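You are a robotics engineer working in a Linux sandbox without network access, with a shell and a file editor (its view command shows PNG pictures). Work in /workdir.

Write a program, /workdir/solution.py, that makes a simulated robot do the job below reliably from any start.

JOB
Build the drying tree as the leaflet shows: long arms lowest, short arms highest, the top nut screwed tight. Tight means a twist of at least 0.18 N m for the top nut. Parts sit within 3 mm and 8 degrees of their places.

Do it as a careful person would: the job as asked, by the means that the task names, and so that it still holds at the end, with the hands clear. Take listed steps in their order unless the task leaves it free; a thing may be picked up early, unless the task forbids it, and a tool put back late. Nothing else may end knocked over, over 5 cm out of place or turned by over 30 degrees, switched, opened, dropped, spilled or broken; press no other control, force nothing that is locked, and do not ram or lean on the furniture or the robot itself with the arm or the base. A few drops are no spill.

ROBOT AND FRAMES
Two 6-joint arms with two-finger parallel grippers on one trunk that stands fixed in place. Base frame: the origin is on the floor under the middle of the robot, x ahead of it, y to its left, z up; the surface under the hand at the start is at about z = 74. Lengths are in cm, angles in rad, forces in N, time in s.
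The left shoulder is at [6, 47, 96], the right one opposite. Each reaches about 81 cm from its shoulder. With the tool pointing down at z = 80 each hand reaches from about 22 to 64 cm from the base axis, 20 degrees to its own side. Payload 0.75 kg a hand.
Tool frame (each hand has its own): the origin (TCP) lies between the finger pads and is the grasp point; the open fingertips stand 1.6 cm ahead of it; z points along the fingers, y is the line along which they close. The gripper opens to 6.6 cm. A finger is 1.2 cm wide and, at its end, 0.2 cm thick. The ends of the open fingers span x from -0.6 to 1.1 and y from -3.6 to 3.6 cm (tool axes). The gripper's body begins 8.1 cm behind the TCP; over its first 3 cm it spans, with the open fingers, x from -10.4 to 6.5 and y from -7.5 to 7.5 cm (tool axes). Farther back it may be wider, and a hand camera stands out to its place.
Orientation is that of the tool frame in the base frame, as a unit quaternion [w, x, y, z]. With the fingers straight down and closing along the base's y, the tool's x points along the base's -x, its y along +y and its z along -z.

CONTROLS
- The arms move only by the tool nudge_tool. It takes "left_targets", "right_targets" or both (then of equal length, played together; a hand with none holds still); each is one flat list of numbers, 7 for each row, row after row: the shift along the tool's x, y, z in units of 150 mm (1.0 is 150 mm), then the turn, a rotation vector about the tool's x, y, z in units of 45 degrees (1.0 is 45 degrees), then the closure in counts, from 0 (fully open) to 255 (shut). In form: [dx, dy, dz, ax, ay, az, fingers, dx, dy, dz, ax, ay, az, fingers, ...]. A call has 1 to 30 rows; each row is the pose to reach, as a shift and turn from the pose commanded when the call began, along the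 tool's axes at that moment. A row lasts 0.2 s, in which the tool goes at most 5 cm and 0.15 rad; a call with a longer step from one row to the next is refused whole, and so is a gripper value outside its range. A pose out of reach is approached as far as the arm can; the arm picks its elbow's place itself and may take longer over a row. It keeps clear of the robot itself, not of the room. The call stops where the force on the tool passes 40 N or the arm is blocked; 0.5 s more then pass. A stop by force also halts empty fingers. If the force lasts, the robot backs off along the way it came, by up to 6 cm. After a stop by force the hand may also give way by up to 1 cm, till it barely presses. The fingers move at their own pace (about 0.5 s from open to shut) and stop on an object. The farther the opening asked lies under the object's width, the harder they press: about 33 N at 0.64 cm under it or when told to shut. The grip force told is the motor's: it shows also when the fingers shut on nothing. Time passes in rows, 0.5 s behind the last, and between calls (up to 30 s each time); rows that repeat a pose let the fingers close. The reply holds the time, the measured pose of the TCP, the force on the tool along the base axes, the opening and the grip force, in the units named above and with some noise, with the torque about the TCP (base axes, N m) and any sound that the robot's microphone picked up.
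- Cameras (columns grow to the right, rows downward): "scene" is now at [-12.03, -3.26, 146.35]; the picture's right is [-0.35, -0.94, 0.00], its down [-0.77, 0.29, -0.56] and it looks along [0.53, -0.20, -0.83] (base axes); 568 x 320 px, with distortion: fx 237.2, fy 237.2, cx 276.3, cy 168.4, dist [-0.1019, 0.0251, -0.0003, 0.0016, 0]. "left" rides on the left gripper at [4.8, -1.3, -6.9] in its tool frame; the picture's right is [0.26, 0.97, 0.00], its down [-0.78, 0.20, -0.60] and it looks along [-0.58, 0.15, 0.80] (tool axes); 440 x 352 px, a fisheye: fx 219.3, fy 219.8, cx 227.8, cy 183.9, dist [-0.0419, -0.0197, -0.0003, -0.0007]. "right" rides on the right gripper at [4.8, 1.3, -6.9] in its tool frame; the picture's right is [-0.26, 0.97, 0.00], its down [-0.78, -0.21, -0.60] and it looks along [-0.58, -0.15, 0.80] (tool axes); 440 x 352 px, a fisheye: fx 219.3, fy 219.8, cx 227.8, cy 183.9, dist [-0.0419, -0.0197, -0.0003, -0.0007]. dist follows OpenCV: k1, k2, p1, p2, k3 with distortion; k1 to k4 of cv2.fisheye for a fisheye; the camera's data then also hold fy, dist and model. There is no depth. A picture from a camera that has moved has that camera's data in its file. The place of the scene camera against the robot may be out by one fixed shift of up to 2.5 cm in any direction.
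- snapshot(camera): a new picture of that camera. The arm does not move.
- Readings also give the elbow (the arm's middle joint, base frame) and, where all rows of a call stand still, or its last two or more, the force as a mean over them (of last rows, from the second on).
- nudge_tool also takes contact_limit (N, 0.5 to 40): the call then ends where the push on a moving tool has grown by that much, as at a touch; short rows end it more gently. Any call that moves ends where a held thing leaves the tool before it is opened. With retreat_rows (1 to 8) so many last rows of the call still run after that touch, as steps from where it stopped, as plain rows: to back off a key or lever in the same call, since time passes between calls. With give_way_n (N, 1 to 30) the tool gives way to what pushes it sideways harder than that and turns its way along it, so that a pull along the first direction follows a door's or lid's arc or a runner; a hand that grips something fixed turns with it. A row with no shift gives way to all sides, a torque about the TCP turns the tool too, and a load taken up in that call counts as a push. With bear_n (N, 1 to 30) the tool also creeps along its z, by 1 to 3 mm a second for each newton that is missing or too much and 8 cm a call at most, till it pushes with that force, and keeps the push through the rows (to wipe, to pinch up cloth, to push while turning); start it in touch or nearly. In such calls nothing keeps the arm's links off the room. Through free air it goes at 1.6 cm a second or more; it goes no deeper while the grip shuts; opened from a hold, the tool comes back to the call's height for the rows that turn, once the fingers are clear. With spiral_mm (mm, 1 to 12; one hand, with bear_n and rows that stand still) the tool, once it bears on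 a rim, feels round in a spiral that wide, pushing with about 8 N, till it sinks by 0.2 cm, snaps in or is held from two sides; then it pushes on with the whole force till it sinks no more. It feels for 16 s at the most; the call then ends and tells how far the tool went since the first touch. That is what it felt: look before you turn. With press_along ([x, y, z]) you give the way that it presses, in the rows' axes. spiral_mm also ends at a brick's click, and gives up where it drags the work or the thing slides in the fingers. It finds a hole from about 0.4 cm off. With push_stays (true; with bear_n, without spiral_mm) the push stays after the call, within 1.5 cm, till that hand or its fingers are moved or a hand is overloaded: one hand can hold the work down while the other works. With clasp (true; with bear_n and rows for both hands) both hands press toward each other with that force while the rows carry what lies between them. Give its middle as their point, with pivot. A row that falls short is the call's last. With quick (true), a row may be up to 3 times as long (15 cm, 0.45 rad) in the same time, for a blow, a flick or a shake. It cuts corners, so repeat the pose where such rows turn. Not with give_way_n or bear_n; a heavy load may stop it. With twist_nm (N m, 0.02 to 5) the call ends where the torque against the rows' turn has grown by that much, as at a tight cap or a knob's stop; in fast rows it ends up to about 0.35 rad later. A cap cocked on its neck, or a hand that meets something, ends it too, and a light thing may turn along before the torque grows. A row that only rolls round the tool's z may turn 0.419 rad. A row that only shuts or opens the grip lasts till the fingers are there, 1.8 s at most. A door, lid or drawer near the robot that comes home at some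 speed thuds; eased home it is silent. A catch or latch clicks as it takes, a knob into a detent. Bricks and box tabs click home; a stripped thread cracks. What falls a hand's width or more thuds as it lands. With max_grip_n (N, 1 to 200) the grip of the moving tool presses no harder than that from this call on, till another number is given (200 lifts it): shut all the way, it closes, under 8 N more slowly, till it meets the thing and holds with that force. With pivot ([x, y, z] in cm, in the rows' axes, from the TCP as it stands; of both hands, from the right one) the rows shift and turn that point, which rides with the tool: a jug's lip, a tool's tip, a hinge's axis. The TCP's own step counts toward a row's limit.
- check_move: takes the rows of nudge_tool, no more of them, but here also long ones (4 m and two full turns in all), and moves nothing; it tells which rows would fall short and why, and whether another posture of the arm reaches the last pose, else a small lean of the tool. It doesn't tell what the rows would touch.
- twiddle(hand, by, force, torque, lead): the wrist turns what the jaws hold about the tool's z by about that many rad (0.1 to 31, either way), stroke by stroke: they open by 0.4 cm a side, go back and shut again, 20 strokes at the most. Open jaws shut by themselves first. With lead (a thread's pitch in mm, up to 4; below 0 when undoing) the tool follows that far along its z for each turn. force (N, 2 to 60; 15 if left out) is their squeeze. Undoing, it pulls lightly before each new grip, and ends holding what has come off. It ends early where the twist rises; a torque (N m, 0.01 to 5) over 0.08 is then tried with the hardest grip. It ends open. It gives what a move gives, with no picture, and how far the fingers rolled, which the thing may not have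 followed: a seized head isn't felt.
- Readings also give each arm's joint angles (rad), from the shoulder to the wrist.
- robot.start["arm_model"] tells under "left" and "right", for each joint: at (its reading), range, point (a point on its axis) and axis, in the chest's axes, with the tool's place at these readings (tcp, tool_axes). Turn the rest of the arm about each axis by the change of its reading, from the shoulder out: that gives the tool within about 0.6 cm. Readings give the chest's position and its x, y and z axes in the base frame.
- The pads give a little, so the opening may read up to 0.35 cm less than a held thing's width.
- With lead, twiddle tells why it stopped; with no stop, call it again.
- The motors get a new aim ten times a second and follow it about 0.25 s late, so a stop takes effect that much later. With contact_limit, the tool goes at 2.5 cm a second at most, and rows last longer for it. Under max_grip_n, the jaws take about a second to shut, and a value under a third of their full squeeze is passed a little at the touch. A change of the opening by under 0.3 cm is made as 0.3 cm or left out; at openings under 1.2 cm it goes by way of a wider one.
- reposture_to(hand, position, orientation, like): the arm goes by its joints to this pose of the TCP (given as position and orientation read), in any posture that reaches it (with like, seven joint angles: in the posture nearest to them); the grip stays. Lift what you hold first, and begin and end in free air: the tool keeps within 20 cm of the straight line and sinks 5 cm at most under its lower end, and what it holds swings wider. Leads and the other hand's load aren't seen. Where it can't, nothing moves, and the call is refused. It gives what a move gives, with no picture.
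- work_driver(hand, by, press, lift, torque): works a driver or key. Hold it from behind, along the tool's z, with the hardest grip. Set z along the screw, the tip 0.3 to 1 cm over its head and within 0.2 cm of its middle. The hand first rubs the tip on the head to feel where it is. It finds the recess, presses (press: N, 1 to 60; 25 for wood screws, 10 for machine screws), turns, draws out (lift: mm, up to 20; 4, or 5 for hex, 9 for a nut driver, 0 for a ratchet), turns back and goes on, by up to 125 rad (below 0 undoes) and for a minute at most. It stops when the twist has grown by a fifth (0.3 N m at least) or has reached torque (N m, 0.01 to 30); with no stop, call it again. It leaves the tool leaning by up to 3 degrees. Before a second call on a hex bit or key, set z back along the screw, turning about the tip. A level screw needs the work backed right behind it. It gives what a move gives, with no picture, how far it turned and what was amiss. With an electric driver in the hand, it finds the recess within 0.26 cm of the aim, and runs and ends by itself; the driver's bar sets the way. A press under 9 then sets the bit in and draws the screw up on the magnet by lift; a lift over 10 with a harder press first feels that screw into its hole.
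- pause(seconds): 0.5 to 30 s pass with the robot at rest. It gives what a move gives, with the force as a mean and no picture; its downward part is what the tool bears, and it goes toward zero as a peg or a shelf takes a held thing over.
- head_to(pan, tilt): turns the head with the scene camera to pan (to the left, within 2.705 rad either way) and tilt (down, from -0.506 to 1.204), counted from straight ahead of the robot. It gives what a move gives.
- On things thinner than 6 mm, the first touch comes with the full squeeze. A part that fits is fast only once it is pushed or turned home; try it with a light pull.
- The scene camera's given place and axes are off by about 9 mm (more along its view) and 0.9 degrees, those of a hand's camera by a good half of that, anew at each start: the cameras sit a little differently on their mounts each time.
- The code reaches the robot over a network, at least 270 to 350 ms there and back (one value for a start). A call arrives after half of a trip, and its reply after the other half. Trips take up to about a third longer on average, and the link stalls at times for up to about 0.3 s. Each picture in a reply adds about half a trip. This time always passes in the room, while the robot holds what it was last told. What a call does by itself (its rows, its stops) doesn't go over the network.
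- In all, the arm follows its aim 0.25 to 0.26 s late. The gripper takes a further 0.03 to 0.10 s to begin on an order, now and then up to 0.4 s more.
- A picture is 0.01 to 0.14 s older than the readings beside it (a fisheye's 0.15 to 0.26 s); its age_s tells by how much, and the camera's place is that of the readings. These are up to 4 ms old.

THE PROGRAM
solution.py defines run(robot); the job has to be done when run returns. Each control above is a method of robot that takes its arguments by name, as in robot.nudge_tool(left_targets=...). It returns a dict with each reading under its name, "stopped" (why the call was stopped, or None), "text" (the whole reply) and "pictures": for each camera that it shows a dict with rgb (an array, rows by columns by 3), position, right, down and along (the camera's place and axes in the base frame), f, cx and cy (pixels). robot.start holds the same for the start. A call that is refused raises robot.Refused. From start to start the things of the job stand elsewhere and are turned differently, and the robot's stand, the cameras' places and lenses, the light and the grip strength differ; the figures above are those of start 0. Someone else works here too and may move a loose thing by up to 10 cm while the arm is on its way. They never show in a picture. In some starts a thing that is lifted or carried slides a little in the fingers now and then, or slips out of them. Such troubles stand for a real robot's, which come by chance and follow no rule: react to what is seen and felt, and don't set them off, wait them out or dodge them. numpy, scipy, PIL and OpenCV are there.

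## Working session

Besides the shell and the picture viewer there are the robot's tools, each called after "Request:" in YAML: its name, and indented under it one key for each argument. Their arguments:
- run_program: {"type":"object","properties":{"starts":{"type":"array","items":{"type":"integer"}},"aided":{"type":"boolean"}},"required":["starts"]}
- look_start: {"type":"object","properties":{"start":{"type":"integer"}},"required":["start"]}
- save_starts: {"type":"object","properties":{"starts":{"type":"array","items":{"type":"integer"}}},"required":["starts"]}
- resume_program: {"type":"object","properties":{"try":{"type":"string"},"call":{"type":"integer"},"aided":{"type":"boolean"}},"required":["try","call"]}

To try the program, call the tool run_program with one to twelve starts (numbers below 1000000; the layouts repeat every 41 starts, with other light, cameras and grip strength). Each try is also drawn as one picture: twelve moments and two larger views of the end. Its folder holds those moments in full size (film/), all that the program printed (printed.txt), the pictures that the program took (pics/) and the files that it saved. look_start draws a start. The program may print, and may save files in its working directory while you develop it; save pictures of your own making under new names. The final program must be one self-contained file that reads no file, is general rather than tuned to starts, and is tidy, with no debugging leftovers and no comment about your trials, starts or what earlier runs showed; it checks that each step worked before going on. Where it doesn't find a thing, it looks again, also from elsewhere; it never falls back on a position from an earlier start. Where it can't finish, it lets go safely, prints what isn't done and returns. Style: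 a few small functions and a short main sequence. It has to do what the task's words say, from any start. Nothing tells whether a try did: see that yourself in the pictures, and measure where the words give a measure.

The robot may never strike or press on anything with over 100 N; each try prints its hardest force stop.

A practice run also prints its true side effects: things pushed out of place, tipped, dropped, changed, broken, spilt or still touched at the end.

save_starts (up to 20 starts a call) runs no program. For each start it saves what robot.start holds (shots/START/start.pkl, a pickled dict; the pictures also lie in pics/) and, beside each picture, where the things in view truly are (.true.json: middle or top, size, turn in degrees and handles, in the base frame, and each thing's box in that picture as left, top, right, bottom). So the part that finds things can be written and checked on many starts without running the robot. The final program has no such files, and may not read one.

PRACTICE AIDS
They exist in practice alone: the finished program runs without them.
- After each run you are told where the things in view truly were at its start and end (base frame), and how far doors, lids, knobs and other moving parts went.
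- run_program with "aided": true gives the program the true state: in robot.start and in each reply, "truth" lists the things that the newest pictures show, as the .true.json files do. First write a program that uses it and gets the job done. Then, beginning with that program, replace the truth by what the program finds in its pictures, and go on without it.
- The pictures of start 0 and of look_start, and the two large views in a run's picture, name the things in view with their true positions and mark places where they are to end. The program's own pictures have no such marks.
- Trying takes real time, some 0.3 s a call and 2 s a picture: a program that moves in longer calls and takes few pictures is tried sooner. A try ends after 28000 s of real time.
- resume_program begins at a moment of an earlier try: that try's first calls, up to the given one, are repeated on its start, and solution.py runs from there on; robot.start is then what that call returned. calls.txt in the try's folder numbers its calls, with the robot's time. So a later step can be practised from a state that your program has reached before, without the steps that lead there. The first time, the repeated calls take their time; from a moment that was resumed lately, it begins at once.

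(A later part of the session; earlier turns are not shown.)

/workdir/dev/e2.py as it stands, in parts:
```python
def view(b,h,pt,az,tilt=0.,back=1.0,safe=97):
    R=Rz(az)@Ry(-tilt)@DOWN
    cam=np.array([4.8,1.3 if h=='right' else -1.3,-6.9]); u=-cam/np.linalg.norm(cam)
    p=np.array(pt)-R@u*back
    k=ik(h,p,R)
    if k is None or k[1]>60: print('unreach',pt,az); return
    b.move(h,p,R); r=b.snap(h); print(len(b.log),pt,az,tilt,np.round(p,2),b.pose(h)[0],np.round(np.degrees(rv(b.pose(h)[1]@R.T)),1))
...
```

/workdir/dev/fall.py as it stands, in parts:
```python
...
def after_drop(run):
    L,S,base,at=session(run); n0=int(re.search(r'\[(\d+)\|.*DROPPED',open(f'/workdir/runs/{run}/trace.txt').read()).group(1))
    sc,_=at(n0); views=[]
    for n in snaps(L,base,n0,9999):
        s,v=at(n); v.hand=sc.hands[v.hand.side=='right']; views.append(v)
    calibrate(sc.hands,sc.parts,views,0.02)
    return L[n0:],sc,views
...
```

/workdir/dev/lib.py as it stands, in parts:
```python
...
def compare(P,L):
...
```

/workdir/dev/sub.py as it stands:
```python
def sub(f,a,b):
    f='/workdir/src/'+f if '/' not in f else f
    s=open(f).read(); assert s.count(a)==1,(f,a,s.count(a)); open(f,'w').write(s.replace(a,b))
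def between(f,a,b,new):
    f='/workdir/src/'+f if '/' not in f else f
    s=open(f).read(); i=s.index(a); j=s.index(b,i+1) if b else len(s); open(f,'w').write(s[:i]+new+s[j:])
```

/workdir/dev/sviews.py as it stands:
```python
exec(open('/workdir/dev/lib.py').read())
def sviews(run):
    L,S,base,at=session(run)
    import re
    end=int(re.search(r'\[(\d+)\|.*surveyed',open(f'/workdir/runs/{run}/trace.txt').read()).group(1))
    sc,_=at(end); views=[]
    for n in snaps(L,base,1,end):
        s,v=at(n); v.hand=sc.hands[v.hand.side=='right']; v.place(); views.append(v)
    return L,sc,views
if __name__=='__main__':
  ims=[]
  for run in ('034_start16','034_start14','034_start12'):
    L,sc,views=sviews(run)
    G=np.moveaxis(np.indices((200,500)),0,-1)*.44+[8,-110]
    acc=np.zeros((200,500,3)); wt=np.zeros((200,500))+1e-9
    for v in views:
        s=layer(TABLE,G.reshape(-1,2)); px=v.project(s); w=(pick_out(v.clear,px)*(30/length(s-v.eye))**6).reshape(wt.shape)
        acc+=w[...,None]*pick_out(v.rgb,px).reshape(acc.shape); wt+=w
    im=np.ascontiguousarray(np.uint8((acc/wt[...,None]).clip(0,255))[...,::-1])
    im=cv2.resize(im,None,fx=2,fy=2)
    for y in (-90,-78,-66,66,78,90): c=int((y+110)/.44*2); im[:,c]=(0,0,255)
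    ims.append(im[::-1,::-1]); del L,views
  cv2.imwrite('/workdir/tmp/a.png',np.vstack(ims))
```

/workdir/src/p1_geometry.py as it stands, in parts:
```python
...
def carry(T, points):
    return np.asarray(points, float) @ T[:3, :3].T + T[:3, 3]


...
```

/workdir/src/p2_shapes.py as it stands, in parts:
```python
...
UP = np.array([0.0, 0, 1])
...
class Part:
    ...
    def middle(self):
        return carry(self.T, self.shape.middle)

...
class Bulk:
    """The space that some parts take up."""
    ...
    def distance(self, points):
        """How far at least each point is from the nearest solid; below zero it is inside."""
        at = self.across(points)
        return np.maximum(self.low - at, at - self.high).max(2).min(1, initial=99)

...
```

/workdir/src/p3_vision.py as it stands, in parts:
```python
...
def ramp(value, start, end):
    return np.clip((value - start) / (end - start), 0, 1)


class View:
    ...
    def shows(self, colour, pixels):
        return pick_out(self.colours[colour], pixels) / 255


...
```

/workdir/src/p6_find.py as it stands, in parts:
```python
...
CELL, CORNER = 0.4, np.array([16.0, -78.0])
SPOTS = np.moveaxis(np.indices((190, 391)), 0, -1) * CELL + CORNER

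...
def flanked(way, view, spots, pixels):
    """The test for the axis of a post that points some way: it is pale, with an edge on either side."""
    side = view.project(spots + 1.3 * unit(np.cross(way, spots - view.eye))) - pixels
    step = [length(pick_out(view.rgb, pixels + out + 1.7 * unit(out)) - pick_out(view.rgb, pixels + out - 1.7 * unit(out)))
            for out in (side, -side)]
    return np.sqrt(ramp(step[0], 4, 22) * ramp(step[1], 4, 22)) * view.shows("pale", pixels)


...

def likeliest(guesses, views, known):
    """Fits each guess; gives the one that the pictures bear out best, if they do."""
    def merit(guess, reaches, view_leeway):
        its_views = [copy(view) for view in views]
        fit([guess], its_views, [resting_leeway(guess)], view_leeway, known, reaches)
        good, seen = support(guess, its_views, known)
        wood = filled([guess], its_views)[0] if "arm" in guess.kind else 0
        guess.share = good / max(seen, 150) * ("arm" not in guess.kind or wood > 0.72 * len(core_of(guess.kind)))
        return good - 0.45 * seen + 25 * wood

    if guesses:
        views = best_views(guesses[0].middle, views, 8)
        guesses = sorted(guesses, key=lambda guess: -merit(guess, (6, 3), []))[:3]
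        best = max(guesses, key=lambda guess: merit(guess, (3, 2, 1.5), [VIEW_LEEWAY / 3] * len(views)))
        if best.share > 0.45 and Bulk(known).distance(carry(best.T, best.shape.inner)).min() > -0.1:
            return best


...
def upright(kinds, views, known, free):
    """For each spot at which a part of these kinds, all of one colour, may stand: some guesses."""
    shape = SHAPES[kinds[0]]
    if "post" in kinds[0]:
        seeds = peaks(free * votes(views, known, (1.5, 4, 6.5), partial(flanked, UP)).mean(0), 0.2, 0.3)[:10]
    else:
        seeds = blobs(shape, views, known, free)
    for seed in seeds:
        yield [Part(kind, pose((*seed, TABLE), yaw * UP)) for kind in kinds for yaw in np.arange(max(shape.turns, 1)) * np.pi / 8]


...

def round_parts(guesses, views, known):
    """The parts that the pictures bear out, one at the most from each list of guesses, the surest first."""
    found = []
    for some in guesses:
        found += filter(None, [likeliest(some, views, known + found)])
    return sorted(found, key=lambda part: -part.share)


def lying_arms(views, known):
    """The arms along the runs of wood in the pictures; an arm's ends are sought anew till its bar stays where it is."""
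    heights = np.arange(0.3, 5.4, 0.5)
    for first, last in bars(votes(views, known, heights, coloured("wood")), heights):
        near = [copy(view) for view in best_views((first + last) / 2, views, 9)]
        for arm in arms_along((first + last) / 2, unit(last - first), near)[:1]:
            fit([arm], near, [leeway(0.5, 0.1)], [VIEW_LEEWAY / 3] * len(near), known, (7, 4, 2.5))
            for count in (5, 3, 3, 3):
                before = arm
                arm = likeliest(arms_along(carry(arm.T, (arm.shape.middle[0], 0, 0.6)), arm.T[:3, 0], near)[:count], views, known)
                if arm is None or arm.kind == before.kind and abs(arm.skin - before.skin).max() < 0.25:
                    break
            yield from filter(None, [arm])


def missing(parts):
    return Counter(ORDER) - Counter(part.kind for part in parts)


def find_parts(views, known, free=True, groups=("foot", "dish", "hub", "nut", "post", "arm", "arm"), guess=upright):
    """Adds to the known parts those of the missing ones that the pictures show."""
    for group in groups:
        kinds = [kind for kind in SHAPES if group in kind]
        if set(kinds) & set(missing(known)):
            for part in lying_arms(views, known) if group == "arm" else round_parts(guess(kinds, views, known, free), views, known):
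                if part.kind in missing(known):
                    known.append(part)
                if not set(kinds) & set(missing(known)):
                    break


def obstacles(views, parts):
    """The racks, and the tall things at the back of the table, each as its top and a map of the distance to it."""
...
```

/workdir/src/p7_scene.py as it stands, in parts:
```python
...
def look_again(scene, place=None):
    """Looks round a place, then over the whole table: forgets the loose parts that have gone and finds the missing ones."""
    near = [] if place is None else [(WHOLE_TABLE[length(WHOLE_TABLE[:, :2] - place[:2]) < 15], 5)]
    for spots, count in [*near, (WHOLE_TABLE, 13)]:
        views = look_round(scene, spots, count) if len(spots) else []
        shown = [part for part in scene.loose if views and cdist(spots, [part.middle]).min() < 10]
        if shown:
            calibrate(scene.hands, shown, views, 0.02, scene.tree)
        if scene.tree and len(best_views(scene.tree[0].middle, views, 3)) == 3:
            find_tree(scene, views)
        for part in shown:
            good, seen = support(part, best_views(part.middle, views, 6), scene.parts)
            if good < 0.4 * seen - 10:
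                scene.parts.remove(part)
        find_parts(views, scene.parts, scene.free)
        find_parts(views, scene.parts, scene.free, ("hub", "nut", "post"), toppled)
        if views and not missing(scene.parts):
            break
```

```bash
cd /workdir && cat src/p8c_planning.py src/p9_main.py
```

```text
# ------------------------------------------------------------------ planning the tree and the room for it

HANDOVER, HOPELESS = 2.0, 9.0  # the strain of passing a part on, and of having to put it down again
SLACK = 0.35  # how much of the planned margins a part's true seat in the jaws may use up


def seating(tree, kind):
    """The part of a tree that the next one of a kind goes onto, and the places on it that are still free."""
    base = [part for part in tree if part.kind in (["hub"] if "arm" in kind else ["foot", "post", "top post"])][-1]
    return base, [place for place in places_on(base, kind)
                  if all(length(gap(part.T, base.T @ place)[:3]) > 1 for part in tree if part.kind == kind)]


def completed(tree):
    """The tree as it will be."""
    tree = list(tree)
    for kind in ORDER[len(tree):]:
        base, places = seating(tree, kind)
        tree.append(Part(kind, base.T @ places[0]))
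    return tree


def handy(hand, part, foot):
    """Whether a hand is near enough to the foot to fit a part; an arm it can always pass on."""
    return "arm" in part.kind or length((foot.T[:3, 3] - hand.shoulder)[:2]) < {"nut": 49, "dish": 69}.get(part.kind, 62)


def lifting_room(scene, part):
    """For some ways to lift a part straight up if no other lay about: the hand, and the balls that it passes through."""
    if getattr(part, "lifted_from", None) is not part.T:
        ways, part.lifted_from, part.rooms = pickings(scene.imagined(without=scene.loose), part), part.T, []
        for hand in scene.hands:
            own = [grip for _, its_hand, grip in ways if its_hand is hand]
            for grip in own[:6] + own[6::len(own) // 18 + 1]:
                postures = [joints_for(hand.side, raised(part.T, height) @ inverse(grip.hold)) for height in (0, 4, 8, 12)]
                balls = [hand.balls(q, min(grip.width + SPARE, OPEN)) for q in postures]
                part.rooms.append((hand, np.vstack([np.r_[some[:-14:2], some[-14:-3]] for some in balls])))
    return part.rooms


def shut_in(scene, parts, tree):
    """Those of some parts that a tree would keep from being lifted straight up by a hand that can use them."""
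    bulk = Bulk(tree)

    def free(part):
        rising = np.vstack([part.skin[::2] + height * UP for height in np.arange(0, 16, 1.5)])
        return bulk.distance(rising).min() > 0.7 and any(
            handy(hand, part, tree[0]) and (bulk.distance(room[:, :3]) - room[:, 3]).min() > 1.1 for hand, room in part.rooms)

    return [part for part in parts if lifting_room(scene, part) and not free(part)]


def next_places(scene, kind):
    """The base for the next part of a kind, and those places on it that shut in the fewest of its fellows."""
    built = scene.planned[:ORDER.index(kind, len(scene.tree))]
    base, places = seating(built, kind)
    if "arm" in kind and base in scene.tree:
        fellows = [part for part in scene.loose if part.kind == kind]
        harm = [len(shut_in(scene, fellows, built + [Part(kind, base.T @ place)])) for place in places]
        places = [place for place, count in zip(places, harm) if count == min(harm)]
    return base, places


def fitting(scene, hand, kind, seat, grip, hold, slack=0.0):
    """The strain of fitting a part that is held so on a seat (a base and places), and the easiest of those places."""
    base, places = seat
    goals = [base.T @ place for place in places]
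    total, k = placing(Space(scene, hand, [hand.fellow.held], NOTHING), grip, hold, goals, mouths_of(base, kind)[0], slack)
    return (total if grip.fits else np.inf), places[k]


def fitting_grips(scene, kind):
    """For each hand the grips with which it can fit the next part of a kind, easiest first, with their strain."""
    seat, found = next_places(scene, kind), {}
    for hand in scene.hands:
        strains = [(grip, fitting(scene, hand, kind, seat, grip, grip.hold)[0]) for grip in grips(kind) if grip.fits]
        found[hand] = dict(sorted((pair for pair in strains if pair[1] < np.inf), key=lambda pair: pair[1]))
    return found


def rating(scene, kind):
    """A function that tells how much work is left once a hand has a part of this kind in some grip."""
    usable = fitting_grips(scene, kind)

    @cache
    def ranking(hand, passes):
        return sorted((grip for grip in grips(kind) if work(hand, grip, passes) < HOPELESS), key=lambda grip: work(hand, grip, passes))

    @cache
    def work(hand, grip, passes=2 * ("arm" in kind)):
        if grip in usable[hand] or not passes:
            return usable[hand].get(grip, HOPELESS + 12 * max(0.72 + grip.hold[2, 2], 0))  # it is easiest to stand up from above
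        return next((HANDOVER + work(hand.fellow, taken, passes - 1) for taken in ranking(hand.fellow, passes - 1)
                     if room_between(hand, grip.hold, grip.width, taken) > 1.3), HOPELESS)

    return work


# ------------------------------------------------------------------ moving loose parts

def covered(scene, part):
    rising = np.vstack([part.skin + height * UP for height in np.arange(0.7, 4, 0.7)])
    return Bulk([other for other in scene.parts if other is not part]).distance(rising).min() < -0.2


def liftings(scene, parts, work=lambda hand, grip: 0):
    """The ways to lift one of some parts, best first; a way that has been tried counts as worse."""
    ways = [(total + work(hand, grip) + scene.tries[part, hand, grip] + 0.5 * scene.tries[part, hand], hand, part, grip)
            for part in parts if not covered(scene, part) for total, hand, grip in pickings(scene, part)]
    return sorted(ways, key=lambda way: way[0])


def lift(scene, ways, parts):
    """Picks a part up in the best of some ways; if there is none, picks up what is in the way of the parts."""
    if not ways:
        others = [part for part in scene.loose if part.kind != "foot" and part not in parts]
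        near = sorted(others, key=lambda part: Bulk(parts).distance(part.skin).min())[:5]
        groups = [[part] for part in near] + [near[:count] for count in range(2, 6)]
        ways = next(filter(None, (liftings(scene.imagined(without=group), parts) and liftings(scene, group) for group in groups)), [])
    if not ways:
        raise NoWay(f"no hand can get at the {parts[0].kind}")
    _, hand, part, grip = ways[0]
    take_from_table(scene, hand, part, grip)
    hand.glide(raised(hand.tool, 3.5), speed=0.8)


def free_spots(scene, hand):
    """Places for the held part that the hand reaches, clear of all things and of the planned tree: (strain, part there)."""
    kind, chance, space = hand.held.kind, scene.chance, Space(scene, hand, other=NOTHING)
    empty, planned, ways = space.fitted(hand.width + SPARE), Bulk(scene.planned), rests(kind)
    for _ in range(4000):
        part = Part(kind, pose(chance.uniform((26, -58, 0), (64, 58, 0)), chance.uniform(-np.pi, np.pi) * UP) @ ways[chance.integers(len(ways))])
        T, skin = part.T @ inverse(hand.hold), part.skin
        if hand.room(joints_for(hand.side, T)) > 0.08 and skin[:, 0].min() > 25 and abs(skin[:, 1]).max() < 59:
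            room = min(space.bulk.distance(skin).min(), planned.distance(skin).min(), space.gaps(layer(0, skin), table=False).min())
            if room > 2 and (total := strain(empty, (T, backed(T, 3.5), raised(T, 3)), (0.05, 0.7, 0.7))) < np.inf:
                fallen = "arm" not in kind and part.T[2, 2] < 0.9
                yield total + 0.25 * max(7 - room, 0) + 0.01 * length(part.middle - hand.held.middle) + 5 * fallen, part


def best_spot(scene, hand):
    """Where the held part is out of the way and easy to fetch when its turn comes, or else easy for the other hand to move on."""
    kind, work = hand.held.kind, rating(scene, hand.held.kind)
    stage = scene.planned[:len(ORDER) - 1 - ORDER[::-1].index(kind)]
    now, then = scene.imagined(without=[hand.held]), scene.imagined(stage[len(scene.tree):], [hand.held])

    def fetching(part):
        later = not shut_in(then, [part], stage)
        return 5 * (not later) + min([way[0] for way in liftings(then if later else now, [part], work)], default=20)

    spots = sorted(itertools.islice(free_spots(scene, hand), 200), key=lambda spot: spot[0])
    across = sorted(spots, key=lambda spot: spot[0] + 0.2 * length(spot[1].middle - hand.fellow.shoulder))
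    outside = itertools.islice((spot for spot in spots[:60] if not shut_in(then, [spot[1]], stage)), 10)
    if not spots:
        raise NoWay(f"there is no room to put the {kind} down")
    return min([*outside, *across[:8]], key=lambda spot: spot[0] + fetching(spot[1]))[1].T


def set_down(scene, hand):
    """Puts the held part on the table."""
    part = hand.held
    park(scene, hand.fellow)
    check_hold(scene, hand, [scene.look(hand)])
    goal = raised(best_spot(scene, hand), 0.05)
    travel(scene, hand, joints_for(hand.side, raised(goal, 3) @ inverse(hand.hold)))
    check_hold(scene, hand, [scene.look(hand)])
    hand.glide(raised(goal, 0.6), hand.hold)
    hand.settle(goal, hand.hold)
    let_go(hand, SPARE)
    part.T = raised(goal, -0.05)


def clear_away(scene, in_the_way):
    """Sets parts aside for as long as a function names some that are in the way; none is moved more than thrice."""
    while parts := [part for part in in_the_way() if scene.tries[part] < 3]:
        ways = sorted(liftings(scene, parts), key=lambda way: not handy(way[1], way[2], scene.planned[0]))
        scene.tries.update([ways[0][2]] if ways else parts)
        with suppress(NoWay):
            lift(scene, ways, parts)
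        if scene.holder:
            set_down(scene, scene.holder)


def fetch(scene, kind):
    """Gets a part of this kind into a hand that can fit it; those that the tree would shut in come first."""
    for _ in range(10):
        hand = scene.holder
        if hand is None:
            parts, work = [part for part in scene.loose if part.kind == kind], rating(scene, kind)
            if not parts:
                raise Trouble(f"no {kind} has been found")
            lift(scene, liftings(scene, shut_in(scene, parts, scene.planned), work) or liftings(scene, parts, work), parts)
        elif hand.held.kind != kind:
            set_down(scene, hand)
        elif fitting(scene, hand, kind, next_places(scene, kind), hand.grip, hand.hold, SLACK)[0] < np.inf:
            return hand
        elif not ("arm" in kind and hand_over(scene, hand, partial(rating(scene, kind), hand.fellow))):
            set_down(scene, hand)
    raise Trouble(f"the {kind} cannot be taken so that it can be fitted")


# ------------------------------------------------------------------ the foot's site

REACH = 46.5  # how far from its shoulder a hand can turn the nut on the finished tree


def off_site(foot, site):
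    """The shift and the turn that take the foot to a site; an eighth of a turn more or less serves as well."""
    x, y, *_, turn = gap(foot.T, site)
    return np.array([x, y, 0, 0, 0, (turn + np.pi / 8) % (np.pi / 4) - np.pi / 8])


def way_to(foot, site):
    """The foot at some points of the straight way to a site."""
    way = off_site(foot, site)
    return [Part("foot", nudged(foot.T, foot.T[:3, 3], way * share)) for share in np.linspace(1, 0, int(length(way[:2]) / 3) + 1, False)]


def on_the_way(scene, way):
    """The loose parts that the foot, or the hand on it, would meet on a way."""
    bulk = Bulk(way)
    return [part for part in scene.loose
            if part.kind != "foot" and bulk.distance(part.skin).min() < (2 if "post" in part.kind else 0.8)]


def choose_site(scene, foot):
    """Where the foot is to stand: within a hand's reach for the nut, no arm pointing at its shoulder, little to clear away."""
    sites, space = [], Space(scene.imagined(without=scene.parts), scene.hands[0], other=NOTHING)
    for hand, far, bearing in itertools.product(scene.hands, (REACH, REACH - 1.5, REACH - 3), np.arange(0.3, 1.1, 0.025)):
        bearing *= MIRROR[hand.side][1, 1]
        place = hand.shoulder[:2] + far * spin(2, bearing)[:2, 0]
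        for yaw in bearing + np.array([1, 3]) * np.pi / 8:
            turn = (yaw - screw(foot.T)[5] + np.pi / 4) % (np.pi / 2) - np.pi / 4
            site = pose((*place, TABLE), (screw(foot.T)[5] + turn) * UP)
            way = way_to(foot, site)
            if place[0] > 30.5 and space.gaps(np.array([(*part.T[:2, 3], TABLE + 1, 8) for part in way]), table=False).min() > 0.5:
                sites.append((0.04 * length(place - foot.T[:2, 3]) + 0.7 * abs(turn)
                              + 0.12 * length(place - hand.fellow.shoulder[:2]) + 2 * (hand.side == "left"), site))
    best = (np.inf, None)
    for cost, site in sorted(sites, key=lambda pair: pair[0]):
        if cost < best[0]:
            tree, others = completed([Part("foot", site)]), [part for part in scene.loose if part.kind not in ("foot", "dish")]
            early = [part for part in others if part.kind == "long arm"]
            moved = {*on_the_way(scene, way_to(foot, site)), *shut_in(scene, early, tree[:4]),
                     *shut_in(scene, [part for part in others if part not in early], tree)}
            best = min(best, (cost + sum(3 if "arm" in part.kind and part.T[2, 2] > 0.9 else 1 for part in moved), site),
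                       key=lambda pair: pair[0])
    if best[1] is None:
        raise NoWay("the foot cannot be slid to within reach")
    return best[1]


def drag(scene, foot, goal):
    """Slides the foot, which is too heavy to carry, by its collar; the jaws close along the way that it goes."""
    way, ways = gap(foot.T, goal), []
    for total, hand, grip in pickings(scene, foot):
        start, end = foot.T @ inverse(grip.hold), goal @ inverse(grip.hold)
        total += strain(Space(scene, hand, [foot], NOTHING).fitted(grip.width + SPARE), (end, backed(end, 3.5)), (0.05, 0.7))
        if total < np.inf and abs(joints_for(hand.side, start) - joints_for(hand.side, end)).max() < 1.5:
            ways.append((total + 3 * abs(start[:3, 0] @ unit(way[:3])) + 0.3 * scene.tries[foot, hand, grip], hand, grip))
    if not ways:
        raise NoWay("no hand can slide the foot")
    _, hand, grip = min(ways, key=lambda way: way[0])
    take_from_table(scene, hand, foot, grip)
    start, pull = foot.T, 4 * UP + 3 * unit(way[:3])
    way = gap(start, goal) * [1, 1, 1, 1, 1, 1.6]  # the pads slip on the collar as they turn it
    for share in [*np.linspace(0, 1, int(max(length(way[:3]) / 1.3, abs(way[5]) / 0.1)) + 2)[1:], 1, 1, 1]:
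        to = nudged(start, start[:3, 3], way * share)
        aim = joints_for(hand.side, to @ inverse(hand.hold))
        aim += FRICTION * np.sign(aim - hand.q) + hand.effort(pull, hand.hold)
        hand.play(np.linspace(hand.q + hand.lead, aim, 6)[1:], pressing=True)
        miss = gap(foot.T, to)[:3] * [1, 1, 0]
        pull = (pull + miss).clip(-16, 16)
        if share == 1 and length(miss) < 0.4:
            break
    let_go(hand, SPARE)
    foot.T = pose((*foot.T[:2, 3], TABLE), screw(foot.T)[5] * UP)
    examine(scene, hand, foot, leeway((0.6, 0.6, 0.2), (0.005, 0.005, 0.3)))


# ------------------------------------------------------------------ the job

def place_foot(scene):
    foot = next((part for part in scene.parts if part.kind == "foot"), None)
    if foot is None:
        raise Trouble("no foot has been found")
    site = choose_site(scene, foot)
    way = way_to(foot, site)
    scene.planned = completed([Part("foot", site)]) + way
    clear_away(scene, lambda: on_the_way(scene, way))
    if on_the_way(scene, way):
        raise Trouble("no room can be made for the foot")
    for _ in range(10):
        miss = off_site(foot, site)
        drag(scene, foot, nudged(foot.T, foot.T[:3, 3], miss / np.ceil(length(miss) / 8)))
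        miss = off_site(foot, site)
        if length(miss[:2]) < 0.9 and abs(miss[5]) < 0.19:
            return scene.tree.append(foot)
    raise Trouble("the foot does not come to its site")


def add_part(scene, kind):
    """Makes room for the next part, fetches it and fits it."""
    scene.planned = completed(scene.tree)
    stage = scene.planned[:ORDER.index(kind) + 4 if "arm" in kind else len(scene.tree) + 1]
    clear_away(scene, lambda: shut_in(scene, [part for part in scene.loose if part.kind != kind], stage))
    for attempt in range(6):
        if attempt % 2 == 0 and scene.holder:
            set_down(scene, scene.holder)
        hand = fetch(scene, kind)
        part, (base, places) = hand.held, next_places(scene, kind)
        place = fitting(scene, hand, kind, (base, places), hand.grip, hand.hold, SLACK)[1]
        if put_on(scene, hand, base, place):
            part.T = base.T @ place
            return scene.tree.append(part)
    raise Trouble(f"the {kind} does not go onto the {base.kind}")


def find_on_tree(scene, kind):
    """Looks whether a missing part of the next kind sits in its place after all."""
    base, places = seating(scene.tree, kind)
    hand, spots = scene.nearest_hand(base), np.array([carry(base.T @ place, 0.5 * UP) for place in places])
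    for view in look_over(scene, hand, spots, 1, facing(scene, hand, spots, (14, 20), (0.4, 1.2))):
        views = stem_views(scene, hand, spots[0] - 0.5 * UP, view)
        measure_stem(scene, hand, base, places[0], views)
        for place in places[:4]:
            part = Part(kind, base.T @ place)
            height, share = height_left(scene, part, base, place, views)
            if share > 0.5:
                scene.parts.append(part)
                return scene.tree.extend([part] if height < 0.3 else [])


def recover(scene, trouble):
    """Empties the hands and looks at how things stand now; a part that fell, or was left on the tree, is sought anew."""
    for part in scene.loose:
        if isinstance(trouble, Dropped) and trouble.part is part or Bulk(scene.tree).distance(part.T[None, :3, 3]) < 1.5:
            scene.parts.remove(part)
    while scene.holder:
        set_down(scene, scene.holder)
    look_again(scene, trouble.part.middle if isinstance(trouble, Lost) else None)
    if 0 < len(scene.tree) < len(ORDER) and ORDER[len(scene.tree)] in missing(scene.parts):
        find_on_tree(scene, ORDER[len(scene.tree)])
    if len(scene.tree) == 1:  # the bare foot may have left its site
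        scene.tree.clear()


def build(scene):
    """The leaflet's next step, tried again after each trouble."""
    trouble = None
    for _ in range(8):
        try:
            if trouble:
                recover(scene, trouble)
            if not scene.tree:
                place_foot(scene)
            return add_part(scene, ORDER[len(scene.tree)]) if len(scene.tree) < len(ORDER) else screw_down(scene)
        except Trouble as new:
            trouble = new
    raise trouble


def withdraw(scene):
    """Puts down what the hands hold and takes them clear."""
    for hand in scene.hands:
        with suppress(Trouble):
            if hand.held:
                set_down(scene, hand)
        with suppress(Trouble):
            hand.held = None
            hand.jaws(OPEN)
            park(scene, hand)


def run(robot):
    scene = Scene(robot)
    try:
        survey(scene)
        while not scene.tight:
            build(scene)
    except Trouble as trouble:
        print(f"Not finished: {trouble}. Still to do: {', '.join([*ORDER[len(scene.tree):], 'tightening the nut'])}.")
    withdraw(scene)
```

```bash
cd /workdir && cat dev/lib.py dev/sub.py dev/job.py dev/trace.py dev/drop.py; df -h /workdir | tail -1; du -sh runs
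```

```text
import glob,pickle,sys,time
sys.path.insert(0,'/workdir/dev')
from mont import load,mont,crop
for _f in sorted(glob.glob('/workdir/src/p[1-9]*.py')): exec(compile(open(_f).read(),_f,'exec'))
np.set_printoptions(suppress=True,linewidth=200,precision=2)
class Stub:
    def __init__(s,run): s.start=pickle.load(open(f'/workdir/runs/{run}/start.pkl','rb'))
def overlay(view,parts,others=(),s=2,box=None,rot=True,mask=True):
    rgb=np.uint8(view.rgb.clip(0,255)); im=np.ascontiguousarray(rgb[...,::-1])
    if mask: im=np.uint8(im*np.where(view.clear[...,None]>.5,1,[1,1,.6])+np.where(view.clear[...,None]>.5,0,[40,0,0]).clip(0,255-im))
    box=box or (0,0,440,352); im=cv2.resize(im[box[1]:box[3],box[0]:box[2]],None,fx=s,fy=s,interpolation=cv2.INTER_CUBIC)
    for p in parts:
        for u,v in (view.project(outline_of(p,view,others)[0])-box[:2]+.5)*s-.5: cv2.circle(im,(int(round(u*4)),int(round(v*4))),2,(0,0,255),-1,cv2.LINE_AA,2)
    return np.ascontiguousarray(im[::-1,::-1]) if rot else im
NAMES={'drying tree foot':'foot','drip dish':'dish','threaded top post':'top post','top nut':'nut'}
def truth_of(L):
    T={}
    for n,k,r in L:
        for t in r.get('truth',[]): T[(t['name'],tuple(t['centre']))]=t
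    return list(T.values())
def survey_views(run):
    L=load(run); R=Stub(run); hands=[Hand(R,s) for s in ('left','right')]
    pics=[(hands[k['camera']=='right'],r['pictures'][k['camera']]) for n,k,r in L if n=='snapshot' and k['camera']!='scene']
    for h in hands:
        vs=[View(p,h) for g,p in pics if g is h]; h.white,h.vivid=palette(vs); h.mount=true_mount(vs)
    return L,hands,[View(p,h) for h,p in pics]
def truth_parts(L,kinds=('foot','dish','hub','post','top post','nut')):
    out=[]
    for t in truth_of(L):
        k=NAMES.get(t['name'],t['name'])
        if k in kinds: out.append(Part(k,pose([*t['centre'][:2],TABLE],(0,0,np.radians(t['yaw'])))))
    return out
def topmap(parts,share=None,s=2):
    im=np.zeros((190*s,391*s,3),np.uint8) if share is None else cv2.resize(np.uint8(np.clip(share,0,1)*255),None,fx=s,fy=s,interpolation=cv2.INTER_NEAREST)
    for p in parts:
        for x,y in ((carry(p.T,p.shape.points[::2])[:,:2]-CORNER)/CELL+.5)*s:
            if 0<=x<190*s and 0<=y<391*s: im[int(x),int(y)]=(255,255,255)
    return np.ascontiguousarray(im[::-1,::-1])
def compare(P,L):
    out=[]
    for t in truth_of(L):
        k=NAMES.get(t['name'],t['name']); c=[p for p in P if p.kind==k]
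        if k not in SHAPES: continue
        if not c: out.append(f'MISSING {k}'); continue
        p=min(c,key=lambda p:length(p.middle-t['centre'])); d=p.middle-t['centre']; tilt=np.degrees(np.arccos(np.clip(p.T[2,2],-1,1)))
        yaw=(np.degrees(np.arctan2(p.T[1,0],p.T[0,0]))-t['yaw']-45*('post' in k)); per=360/max(p.shape.turns,1); yaw=(yaw+per/2)%per-per/2 if p.shape.turns else 0
        if length(d[:2])>1.8 or abs(d[2])>.35 or abs(tilt-t['tilt'])>8 or abs(yaw)>7: out.append(f"BAD {k} {t['centre']} d={d} tilt {tilt:.0f}/{t['tilt']} yaw {yaw:.0f}")
    return out
def session(run):
    """scene factory for a logged run: at(n) -> (scene, view or None)"""
    ns=globals(); L=load(run); S=pickle.load(open(f'/workdir/runs/{run}/states.pkl','rb')); base=max(S)-len(L); R=Stub(run)
    def at(n):
        sc=Scene(R); set_state(sc,S[n]); name,k,r=L[n-base-1]; v=None
        if name=='snapshot': h=sc.hands[k['camera']=='right']; sc.robot=type('R',(),{'snapshot':staticmethod(lambda camera:r)}); v=sc.look(h)
        return sc,v
    return L,S,base,at
exec(open('/workdir/dev/t0.py').read())
_s=open('/workdir/dev/logbot.py').read(); exec(_s[:_s.index('_look = Scene.look')])
def surveyed(run):
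    L,hands,views=survey_views(run); S=pickle.load(open(f'/workdir/runs/{run}/states.pkl','rb')); st=S[max(S)]
    for h,d in zip(hands,st['hands']): h.offset=d['offset']
    for v in views: v.place()
    return L,hands,views,[Part(*p) for p in st['parts']]
def shot(v,parts=(),others=(),held=None,box=(130,90,330,290),s=3,label=''):
    im=overlay(v,parts,others,s=s,box=box,mask=False); H,W=im.shape[:2]
    if held:
        for u,w in (v.inside.project(outline_of(held,v.inside)[0])-box[:2]+.5)*s-.5: cv2.circle(im,(W-1-int(round(u)),H-1-int(round(w))),1,(255,0,0),-1)
    cv2.putText(im,str(label),(4,20),0,.7,(0,255,255),2); return im
def snaps(L,base,a,b): return [n for n in range(max(a,base+1),min(b,base+len(L))+1) if L[n-base-1][0]=='snapshot']
def sub(f,a,b):
    f='/workdir/src/'+f if '/' not in f else f
    s=open(f).read(); assert s.count(a)==1,(f,a,s.count(a)); open(f,'w').write(s.replace(a,b))
def between(f,a,b,new):
    f='/workdir/src/'+f if '/' not in f else f
    s=open(f).read(); i=s.index(a); j=s.index(b,i+1) if b else len(s); open(f,'w').write(s[:i]+new+s[j:])


# ---- dev only: the whole job with a trace file
OUT = open('trace.txt', 'w')
COUNT = Counter()
def _d(A, B):
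    g = screw(inverse(A) @ B); return f'{g[:3].round(2)} {np.degrees(g[3:]).round(1)}'
def _keep(**k): KEPT.update(k)
KEPT = {}
traced('refit', None, lambda o, *a, **k: _keep(share=o.share, views=len(a[1])))
def _sh(): return f'share {KEPT["share"]:.2f}/{KEPT["views"]}'
traced('find_near', lambda s, p, v, l: _keep(T=p.T), lambda o, s, p, v, l: _say(s, f'      near {p.kind} {_d(KEPT["T"], p.T)} {_sh()}'))
def _after_hold(o, s, h, v):
    g = gap(KEPT['hold'], h.hold); big = length(carry(inverse(KEPT['hold']), PAD) - carry(inverse(h.hold), PAD)) > .35 or length(g[3:]) > .08
    _say(s, f'      hold {"SLID " * bool(big)}{_sh()} pad {(carry(inverse(h.hold), PAD) - carry(inverse(KEPT["hold"]), PAD)).round(2)} turn {np.degrees(g[3:]).round(1)} w {h.width}')
traced('check_hold', lambda s, h, v: _keep(hold=h.hold), _after_hold)
traced('take', None, lambda o, s, h, p, g, l: _say(s, f'    taken pad off {(carry(inverse(h.hold), PAD) - carry(inverse(g.hold), PAD)).round(2)} turn {np.degrees(gap(g.hold, h.hold)[3:]).round(1)} w {h.width}'))
traced('line_up', lambda s, h, b, pl, m: _keep(base=b.T, stem=''), lambda o, s, h, b, pl, m: _say(s, f'    base moved {_d(KEPT["base"], b.T)} tilt {np.degrees(b.T[:2, 2]).round(1)} {KEPT["stem"]}'))
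traced('measure_stem', None, lambda o, *a: _keep(stem=_sh()))
def _at(h): return ','.join(f'{100 * v:.0f}' for v in screw(inverse(KEPT['mouth']) @ h.held.T)[:3])
traced('peck', None, lambda o, h, aim: (COUNT.update(['pecks']), KEPT['dips'].append(_at(h))))
traced('sinks', None, lambda o, h, m, l: KEPT['dips'].append('>' + _at(h)))
traced('thread', lambda h, m: _keep(pecks=COUNT['pecks'], mouth=m, dips=[]), lambda o, h, m: _say(h.robot.scene, f'    thread {o} pecks {COUNT["pecks"] - KEPT["pecks"]} {" ".join(KEPT["dips"])}'))
traced('slide', None, lambda o, h, g, *a: a or _say(h.robot.scene, f'    slid {_d(g, h.tool @ h.hold)} F {h.force}'))
traced('height_left', None, lambda o, s, p, b, pl, v: _say(s, f'    height left {o[0]:.2f} share {o[1]:.2f} views {len(v)}'))
traced('tighten', None, lambda o, h: _say(h.robot.scene, f'    tighten {o} twist {h.twist:.2f} w {h.width}'))
traced('stroke', lambda h: _keep(r=h.rolled, P=h.tool @ pose(PAD)), lambda o, h: _say(h.robot.scene, f'    stroke {o} {KEPT["r"]:.2f}>{h.rolled:.2f} w {h.width} moved {gap(KEPT["P"], h.tool @ pose(PAD))[:3]} room {h.room(h.q):.2f} {(h.reply["stopped"] or "")[30:80]}'))
traced('find_on_tree', None, lambda o, s, k: _say(s, f'  on tree? {len(s.tree)}'))
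traced('recover', lambda s, t: (COUNT.update(['troubles']), mark(s)))
traced('look_again', None, lambda o, s, *a: _say(s, f'  looked again, missing {dict(missing(s.parts))}'))
traced('build', None, lambda o, s: s.robot.save())
traced('find_tree', lambda s, v: _keep(T=s.tree[0].T), lambda o, s, v: _say(s, f'  tree moved {_d(KEPT["T"], s.tree[0].T)} {_sh()}'))
LAST, PATIENCE = 22, 6
class Enough(Exception): pass
_recover = recover
def recover(s, t):
    if COUNT['troubles'] >= PATIENCE: _say(s, f'GIVING UP at {t}'); raise Enough(f'too many troubles, the last: {t}')
    _recover(s, t)
def job(scene):
    try:
        if not scene.parts: survey(scene); _say(scene, f'surveyed, missing {dict(missing(scene.parts))}')
        while len(scene.tree) < LAST and not scene.tight: build(scene)
    except Enough as t: return print(t)
    except Trouble as t: _say(scene, f'FAILED {t}'); print('FAILED', t)
    finally: print(len(scene.tree), 'parts, tight', scene.tight, dict(COUNT))
    withdraw(scene)
def run(robot): guarded(Scene(LogRobot(robot)), job)


# ---- dev only: step trace
OUT = sys.stdout
def _tilt(T): return round(float(np.degrees(np.arccos(np.clip(-T[2, 2], -1, 1)))))
def _name(p): return f'{p.kind}@{p.middle[0]:.0f},{p.middle[1]:.0f},{p.middle[2]:.0f}' + ('' if p.T[2, 2] > .95 else f'(up {p.T[2, 2]:.1f})')
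def _say(scene, text):
    r = scene.robot; print(f'[{r.n}|{getattr(r, "clock", 0):.0f}s|{time.process_time():.0f}c] {text}', flush=True, file=OUT)
def traced(name, before=None, after=None):
    fn = globals()[name]
    def wrapper(*a, **k):
        if before: before(*a, **k)
        out = fn(*a, **k)
        if after: after(out, *a, **k)
        return out
    globals()[name] = wrapper
traced('take', lambda s, h, p, g, l: _say(s, f'  take {_name(p)} {h.side} tilt {_tilt(p.T @ inverse(g.hold))} w{g.width} {"fit" if g.fits else "-"} at {carry(inverse(g.hold), PAD).round(1)}'))
traced('set_down', lambda s, h: setattr(s, 'putting', h.held), lambda o, s, h: _say(s, f'  put {_name(s.putting)}'))
traced('hand_over', None, lambda o, s, h, w: _say(s, f'  handover {o}'))
traced('choose_site', None, lambda o, s, f: _say(s, f'  site {screw(o)[[0, 1, 5]]} from {screw(f.T)[[0, 1, 5]]}'))
traced('drag', None, lambda o, s, f, g: _say(s, f'  dragged to {screw(f.T)[[0, 1, 5]]} goal {screw(g)[[0, 1, 5]]}'))
traced('recover', lambda s, t: _say(s, f'TROUBLE {type(t).__name__}: {t}  <{" ".join(f.name for f in traceback.extract_tb(t.__traceback__) if f.name != "wrapper")}>'))
traced('line_up', None, lambda o, s, h, b, pl, m: _say(s, f'  lined up {h.side} tilt {_tilt(h.tool)} room {h.room(h.q):.2f}'))
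traced('add_part', lambda s, k: (mark(s), _say(s, f'{len(s.tree) + 1} {k}')))
traced('screw_down', lambda s: (mark(s), _say(s, '22 screw')))
traced('place_foot', lambda s: (mark(s), _say(s, '1 foot')))


def drops(scene):
    survey(scene); _say(scene, f'surveyed, missing {dict(missing(scene.parts))}'); print('missing', dict(missing(scene.parts))); mark(scene)
    rng = np.random.default_rng(int(abs(scene.hands[0].offset[0]) * 1e6))
    for kind in ('top post', 'post', 'nut', 'post', 'hub'):
        try:
            parts = [p for p in scene.loose if p.kind == kind]
            lift(scene, liftings(scene, parts), parts)
            hand = scene.holder; part = hand.held; h = rng.uniform(0.5, 9)
            hand.glide(raised(hand.tool, h), speed=1.2)
            hand.held = None; hand.jaws(OPEN); _say(scene, f'dropped {kind} from {h + 3.5:.1f}'); scene.parts.remove(part)
        except Trouble as t: _say(scene, f'trouble {t}')
    _say(scene, 'DROPPED'); mark(scene)
    look_round(scene, WHOLE_TABLE, 13)
    _say(scene, 'LOOKED')
def run(robot): guarded(Scene(LogRobot(robot)), drops)
/dev/vda        252G  3.1G   79G   4% /
1.6G	runs
```

```bash
cd /workdir && cp -r src tmp/src_036 && cat > tmp/e.py <<'EOF'
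exec(open('/workdir/dev/sub.py').read())
between('p6_find.py','def round_parts(','def lying_arms(','''def round_parts(guesses, views, known):
    """The parts that the pictures bear out, one at the most from each list of guesses, the surest first."""
    found = []
    for part in sorted(filter(None, (likeliest(some, views, known) for some in guesses)), key=lambda part: -part.share):
        if part.share > SURE and apart(part, found):
            found.append(part)
    return found


''')
sub('p6_find.py','''def likeliest(guesses''','''def apart(part, others):
    return Bulk(others).distance(carry(part.T, part.shape.inner)).min() > -0.1


def likeliest(guesses''')
sub('p6_find.py','if best.share > 0.45 and Bulk(known).distance(carry(best.T, best.shape.inner)).min() > -0.1:','if best.share > 0.45 and apart(best, known):')
sub('p6_find.py','"arm", "arm"), guess=upright):','"arm", "arm"), stances=(upright,)):')
sub('p6_find.py','''            for part in lying_arms(views, known) if group == "arm" else round_parts(guess(kinds, views, known, free), views, known):
''','''            guesses = (some for stance in stances for some in stance(kinds, views, known, free))
            for part in lying_arms(views, known) if group == "arm" else round_parts(guesses, views, known):
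''')
sub('p6_find.py','''it is pale, with an edge''','''it is grey, with an edge''')
sub('p6_find.py','np.sqrt(ramp(step[0], 4, 22) * ramp(step[1], 4, 22)) * view.shows("pale", pixels)','np.sqrt(ramp(step[0], 3, 14) * ramp(step[1], 3, 14)) * view.shows("metal", pixels)')
sub('p6_find.py','partial(flanked, UP)).mean(0), 0.2, 0.3)[:10]','partial(flanked, UP)).mean(0), 0.2, 0.3)[:14]')
sub('p6_find.py','SPOTS = np.moveaxis','SURE = 0.45\nSPOTS = np.moveaxis')
sub('p7_scene.py','''        find_parts(views, scene.parts, scene.free)
        find_parts(views, scene.parts, scene.free, ("hub", "nut", "post"), toppled)
''','''        find_parts(views, scene.parts, scene.free, stances=(upright, toppled))
''')
EOF
python3 tmp/e.py && cat > dev/fall2.py <<'EOF'
exec(open('/workdir/dev/sviews.py').read().split("if __name__")[0])
exec(open('/workdir/dev/fall.py').read().split("if __name__")[0].split('\n',1)[1])
_rp=round_parts
def round_parts(g,v,k):
    f=_rp(g,v,k); print('     ',' | '.join(f"{p.kind} {p.middle[0]:.0f},{p.middle[1]:.0f} u{p.T[2,2]:.1f} {p.share:.2f}" for p in f)); return f
for run in sys.argv[1:]:
    L,sc,views=sviews(run); true=[p for p in sc.parts if 'arm' not in p.kind]
    parts=[p for p in sc.parts if p.kind in('foot','dish','hub')]
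    sc.things=obstacles(views,parts); print(run,'survey',len(views)); t=time.process_time()
    parts=[]; find_parts(views,parts,sc.free,("foot","dish","hub","nut","post"))
    print('   missing',{k:v for k,v in missing(parts).items() if 'arm' not in k},f'{time.process_time()-t:.0f}s')
    things=obstacles(views,sc.parts)
    if run.startswith('036'):
        del L,views
        L,sc,views=after_drop(run); sc.things=things; t=time.process_time()
        find_parts(views,sc.parts,sc.free,stances=(upright,toppled))
        print('  dropped',f'{time.process_time()-t:.0f}s',dict(missing(sc.parts)),[x for x in compare(sc.parts,L) if 'tilt 90/90' not in x])
    del L,views
EOF
(python3 dev/fall2.py 036_start{19,20,22} 034_start{11,12,13,14} > tmp/f1.txt 2>&1 &
python3 dev/fall2.py 036_start{23,24,25} 034_start{15,16,17,18} > tmp/f2.txt 2>&1; wait); cat tmp/f1.txt tmp/f2.txt
```

```text
036_start19 survey 38
      foot 50,-12 u1.0 0.86
      dish 52,17 u1.0 0.83
      hub 32,-4 u1.0 0.84 | hub 45,-33 u1.0 0.81 | hub 58,-57 u1.0 0.81
      nut 48,-44 u1.0 0.85
      post 53,-30 u1.0 0.69 | post 54,-38 u1.0 0.67 | top post 59,-44 u1.0 0.65
   missing {} 11s
      hub 32,-4 u1.0 0.68
      nut 56,-42 u-1.0 0.65
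      post 44,-51 u0.0 0.81 | post 64,-32 u0.0 0.79 | top post 60,-45 u1.0 0.66 | post 24,-37 u0.0 0.48
  dropped 49s {} []
036_start20 survey 38
      foot 50,-8 u1.0 0.84
      dish 56,13 u1.0 0.82
      hub 41,-58 u1.0 0.81 | hub 74,-44 u1.0 0.76 | hub 34,-12 u1.0 0.75
      nut 64,-22 u1.0 0.70
      post 54,-25 u1.0 0.68 | top post 51,-40 u1.0 0.62 | post 60,-33 u1.0 0.61
   missing {} 10s
      hub 34,-11 u1.0 0.74
      nut 68,-15 u-1.0 0.72
      post 49,-36 u0.0 0.72 | post 45,-25 u-0.0 0.72 | top post 51,-40 u1.0 0.68
  dropped 46s {} []
036_start22 survey 38
      foot 37,5 u1.0 0.86
      dish 66,28 u1.0 0.81
      hub 50,-25 u1.0 0.85 | hub 57,-42 u1.0 0.83 | hub 60,-5 u1.0 0.81
      nut 69,-41 u1.0 0.89
      post 49,-9 u1.0 0.82 | top post 47,-35 u1.0 0.76 | post 62,-15 u1.0 0.65
   missing {} 10s
      hub 45,-29 u-0.0 0.58
      nut 67,-41 u0.2 0.78
      post 55,-9 u-0.0 0.87 | top post 46,-35 u1.0 0.76 | post 53,-1 u0.0 0.61
  dropped 46s {} []
034_start11 survey 38
      foot 54,-4 u1.0 0.85
      dish 55,26 u1.0 0.80
      hub 53,-24 u1.0 0.81 | hub 48,-53 u1.0 0.80 | hub 52,-35 u1.0 0.79
      nut 63,-41 u1.0 0.82
      post 64,-24 u1.0 0.72 | top post 62,-34 u1.0 0.68 | post 66,-29 u1.0 0.65
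   missing {} 10s
034_start12 survey 38
      foot 41,7 u1.0 0.85
      dish 56,30 u1.0 0.79
      hub 56,2 u1.0 0.88 | hub 60,-29 u1.0 0.84 | hub 34,-9 u1.0 0.82
      nut 70,-40 u1.0 0.88
      post 68,-12 u1.0 0.76 | post 52,-24 u1.0 0.76 | top post 71,-17 u1.0 0.74
   missing {} 8s
034_start13 survey 38
      foot 47,-5 u1.0 0.89
      dish 57,17 u1.0 0.84
      hub 73,-30 u1.0 0.83 | hub 46,-28 u1.0 0.82 | hub 35,-46 u1.0 0.77
      nut 71,-40 u1.0 0.85
      post 48,-21 u1.0 0.77 | top post 60,-34 u1.0 0.74 | post 65,-19 u1.0 0.74
   missing {} 8s
034_start14 survey 38
      foot 42,6 u1.0 0.84
      dish 53,29 u1.0 0.85
      hub 59,9 u1.0 0.88 | hub 49,-25 u1.0 0.86 | hub 60,-2 u1.0 0.85
      nut 52,-33 u1.0 0.88
      top post 62,-17 u1.0 0.81 | post 46,-14 u1.0 0.77 | post 54,-10 u1.0 0.73
   missing {} 10s
036_start23 survey 38
      foot 37,-9 u1.0 0.84
      dish 58,2 u1.0 0.81
      hub 50,-31 u1.0 0.82 | hub 61,-23 u1.0 0.81 | hub 49,-52 u1.0 0.80
      nut 59,-40 u1.0 0.85
      top post 59,-52 u1.0 0.64 | post 66,-38 u1.0 0.61 | post 63,-30 u1.0 0.60
   missing {} 10s
      hub 48,-30 u1.0 0.85
      nut 67,-35 u-1.0 0.70
      post 56,-33 u-0.0 0.76 | post 76,-41 u0.0 0.71
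  dropped 51s {} []
036_start24 survey 38
      foot 49,1 u1.0 0.82
      dish 56,20 u1.0 0.89
      hub 51,-28 u1.0 0.89 | hub 62,-45 u1.0 0.89 | hub 49,-16 u1.0 0.88
      nut 63,-23 u1.0 0.79
      top post 72,-25 u1.0 0.80 | post 57,-17 u1.0 0.73 | post 63,-18 u1.0 0.67
   missing {} 10s
      hub 51,-28 u1.0 0.88
      nut 63,-23 u1.0 0.92
      post 54,-10 u0.0 0.85 | top post 72,-25 u1.0 0.81
  dropped 46s {'post': 1} ['BAD post [55.1, -9.5, 75.6] d=[-0.63 -0.08 -0.04] tilt 87/87 yaw -44', 'BAD post [75.8, -20.3, 75.3] d=[-21.33  10.72   0.26] tilt 87/90 yaw 5']
036_start25 survey 38
      foot 41,-12 u1.0 0.85
      dish 60,7 u1.0 0.85
      hub 70,-45 u1.0 0.84 | hub 65,-17 u1.0 0.84 | hub 58,-37 u1.0 0.82
      nut 59,-56 u1.0 0.87
      post 63,-29 u1.0 0.85 | post 54,-19 u1.0 0.82 | top post 55,-26 u1.0 0.77 | top post 79,-62 u1.0 0.47
   missing {} 10s
      hub 57,-38 u1.0 0.82
      nut 57,-56 u0.2 0.82
      post 64,-12 u0.0 0.81 | post 55,-33 u0.0 0.79 | top post 55,-26 u1.0 0.76 | post 71,-16 u-0.1 0.45
  dropped 47s {} []
034_start15 survey 38
      foot 36,-6 u1.0 0.87
      dish 57,11 u1.0 0.84
      hub 64,-54 u1.0 0.90 | hub 51,-53 u1.0 0.87 | hub 63,-6 u1.0 0.83
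      nut 53,-37 u1.0 0.87
      post 60,-36 u1.0 0.82 | top post 64,-27 u1.0 0.82 | post 61,-15 u1.0 0.77
   missing {} 10s
034_start16 survey 62
      foot 41,-7 u1.0 0.89
      dish 51,27 u1.0 0.84
      hub 50,-20 u1.0 0.83 | hub 57,-11 u1.0 0.81 | hub 53,-61 u1.0 0.79
      nut 46,-36 u1.0 0.84
      post 42,-28 u1.0 0.80 | post 58,-20 u1.0 0.77 | top post 50,-48 u1.0 0.58
   missing {} 10s
034_start17 survey 50
      foot 51,7 u1.0 0.87
      dish 56,31 u1.0 0.88
      hub 65,-39 u1.0 0.86 | hub 71,-27 u1.0 0.83 | hub 49,-35 u1.0 0.78
      nut 56,-46 u1.0 0.85
      post 60,-16 u1.0 0.77 | post 53,-14 u1.0 0.77 | top post 67,-14 u1.0 0.75
   missing {} 9s
034_start18 survey 38
      foot 47,-7 u1.0 0.87
      dish 60,20 u1.0 0.86
      hub 53,-25 u1.0 0.85 | hub 49,-44 u1.0 0.79 | hub 69,-38 u1.0 0.76
      nut 45,-23 u1.0 0.83
      post 55,-34 u1.0 0.77 | top post 70,-28 u1.0 0.66 | post 63,-22 u1.0 0.63 | top post 75,66 u1.0 0.53
   missing {} 9s
```

```bash
cd /workdir && cat > tmp/e.py <<'EOF'
exec(open('/workdir/dev/sub.py').read())
sub('p6_find.py','SURE = 0.45\n','')
sub('p6_find.py','part.share > SURE','part.share > 0.52')
EOF
python3 tmp/e.py && cat dev/dall.sh && time dev/dall.sh
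```

```text
#!/bin/bash
cd /workdir; export OMP_NUM_THREADS=1 OPENBLAS_NUM_THREADS=1
(for s in 0 2 4 6; do python3 dev/dry.py 031_start$s > tmp/d$s 2>&1; done) & (for s in 1 3 5 17; do python3 dev/dry.py 031_start$s > tmp/d$s 2>&1; done); wait; dev/dsum.sh tmp/d{0,1,2,3,4,5,6,17} | cut -c1-130
d0: [1156|2695s|92c] DONE takes 33 hand 11/11 put 0 trouble 0 clear 0 left 2 site [31.12 -7.87  1.39] from [46.25 -4.72  1.58]
d1: [1067|2524s|73c] DONE takes 29 hand 7/7 put 0 trouble 0 clear 0 left 6 site [31.12 -7.87  1.39] from [41.05 -0.42  1.36]
d2: [1211|2815s|119c] DONE takes 35 hand 10/10 put 3 trouble 0 clear 0 left 2 site [ 32.18 -10.4    1.34] from [ 42.8  -10.05   1.
d3: [1238|2861s|126c] DONE takes 35 hand 8/8 put 4 trouble 0 clear 2 left 3 site [33.05 -9.18 -0.23] from [51.69  0.06  0.1 ]
d4: [1198|2801s|109c] DONE takes 33 hand 7/7 put 3 trouble 0 clear 0 left 12 site [31.12  7.87  0.18] from [49.96 12.06  0.12]
d5: [1055|2478s|81c] DONE takes 29 hand 7/7 put 1 trouble 0 clear 0 left 4 site [31.12 -7.87  1.39] from [38.44 -7.27  1.25]
d6: [999|2349s|60c] DONE takes 26 hand 5/5 put 0 trouble 0 clear 0 left 4 site [31.12 -7.87  1.39] from [33.22 -5.21  1.09]
d17: [1348|3100s|120c] DONE takes 39 hand 11/11 put 5 trouble 0 clear 0 left 13 site [31.12  7.87  0.18] from [50.8   7.   -0.03]
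real	6m53.950s
user	12m50.350s
sys	0m10.960s
```

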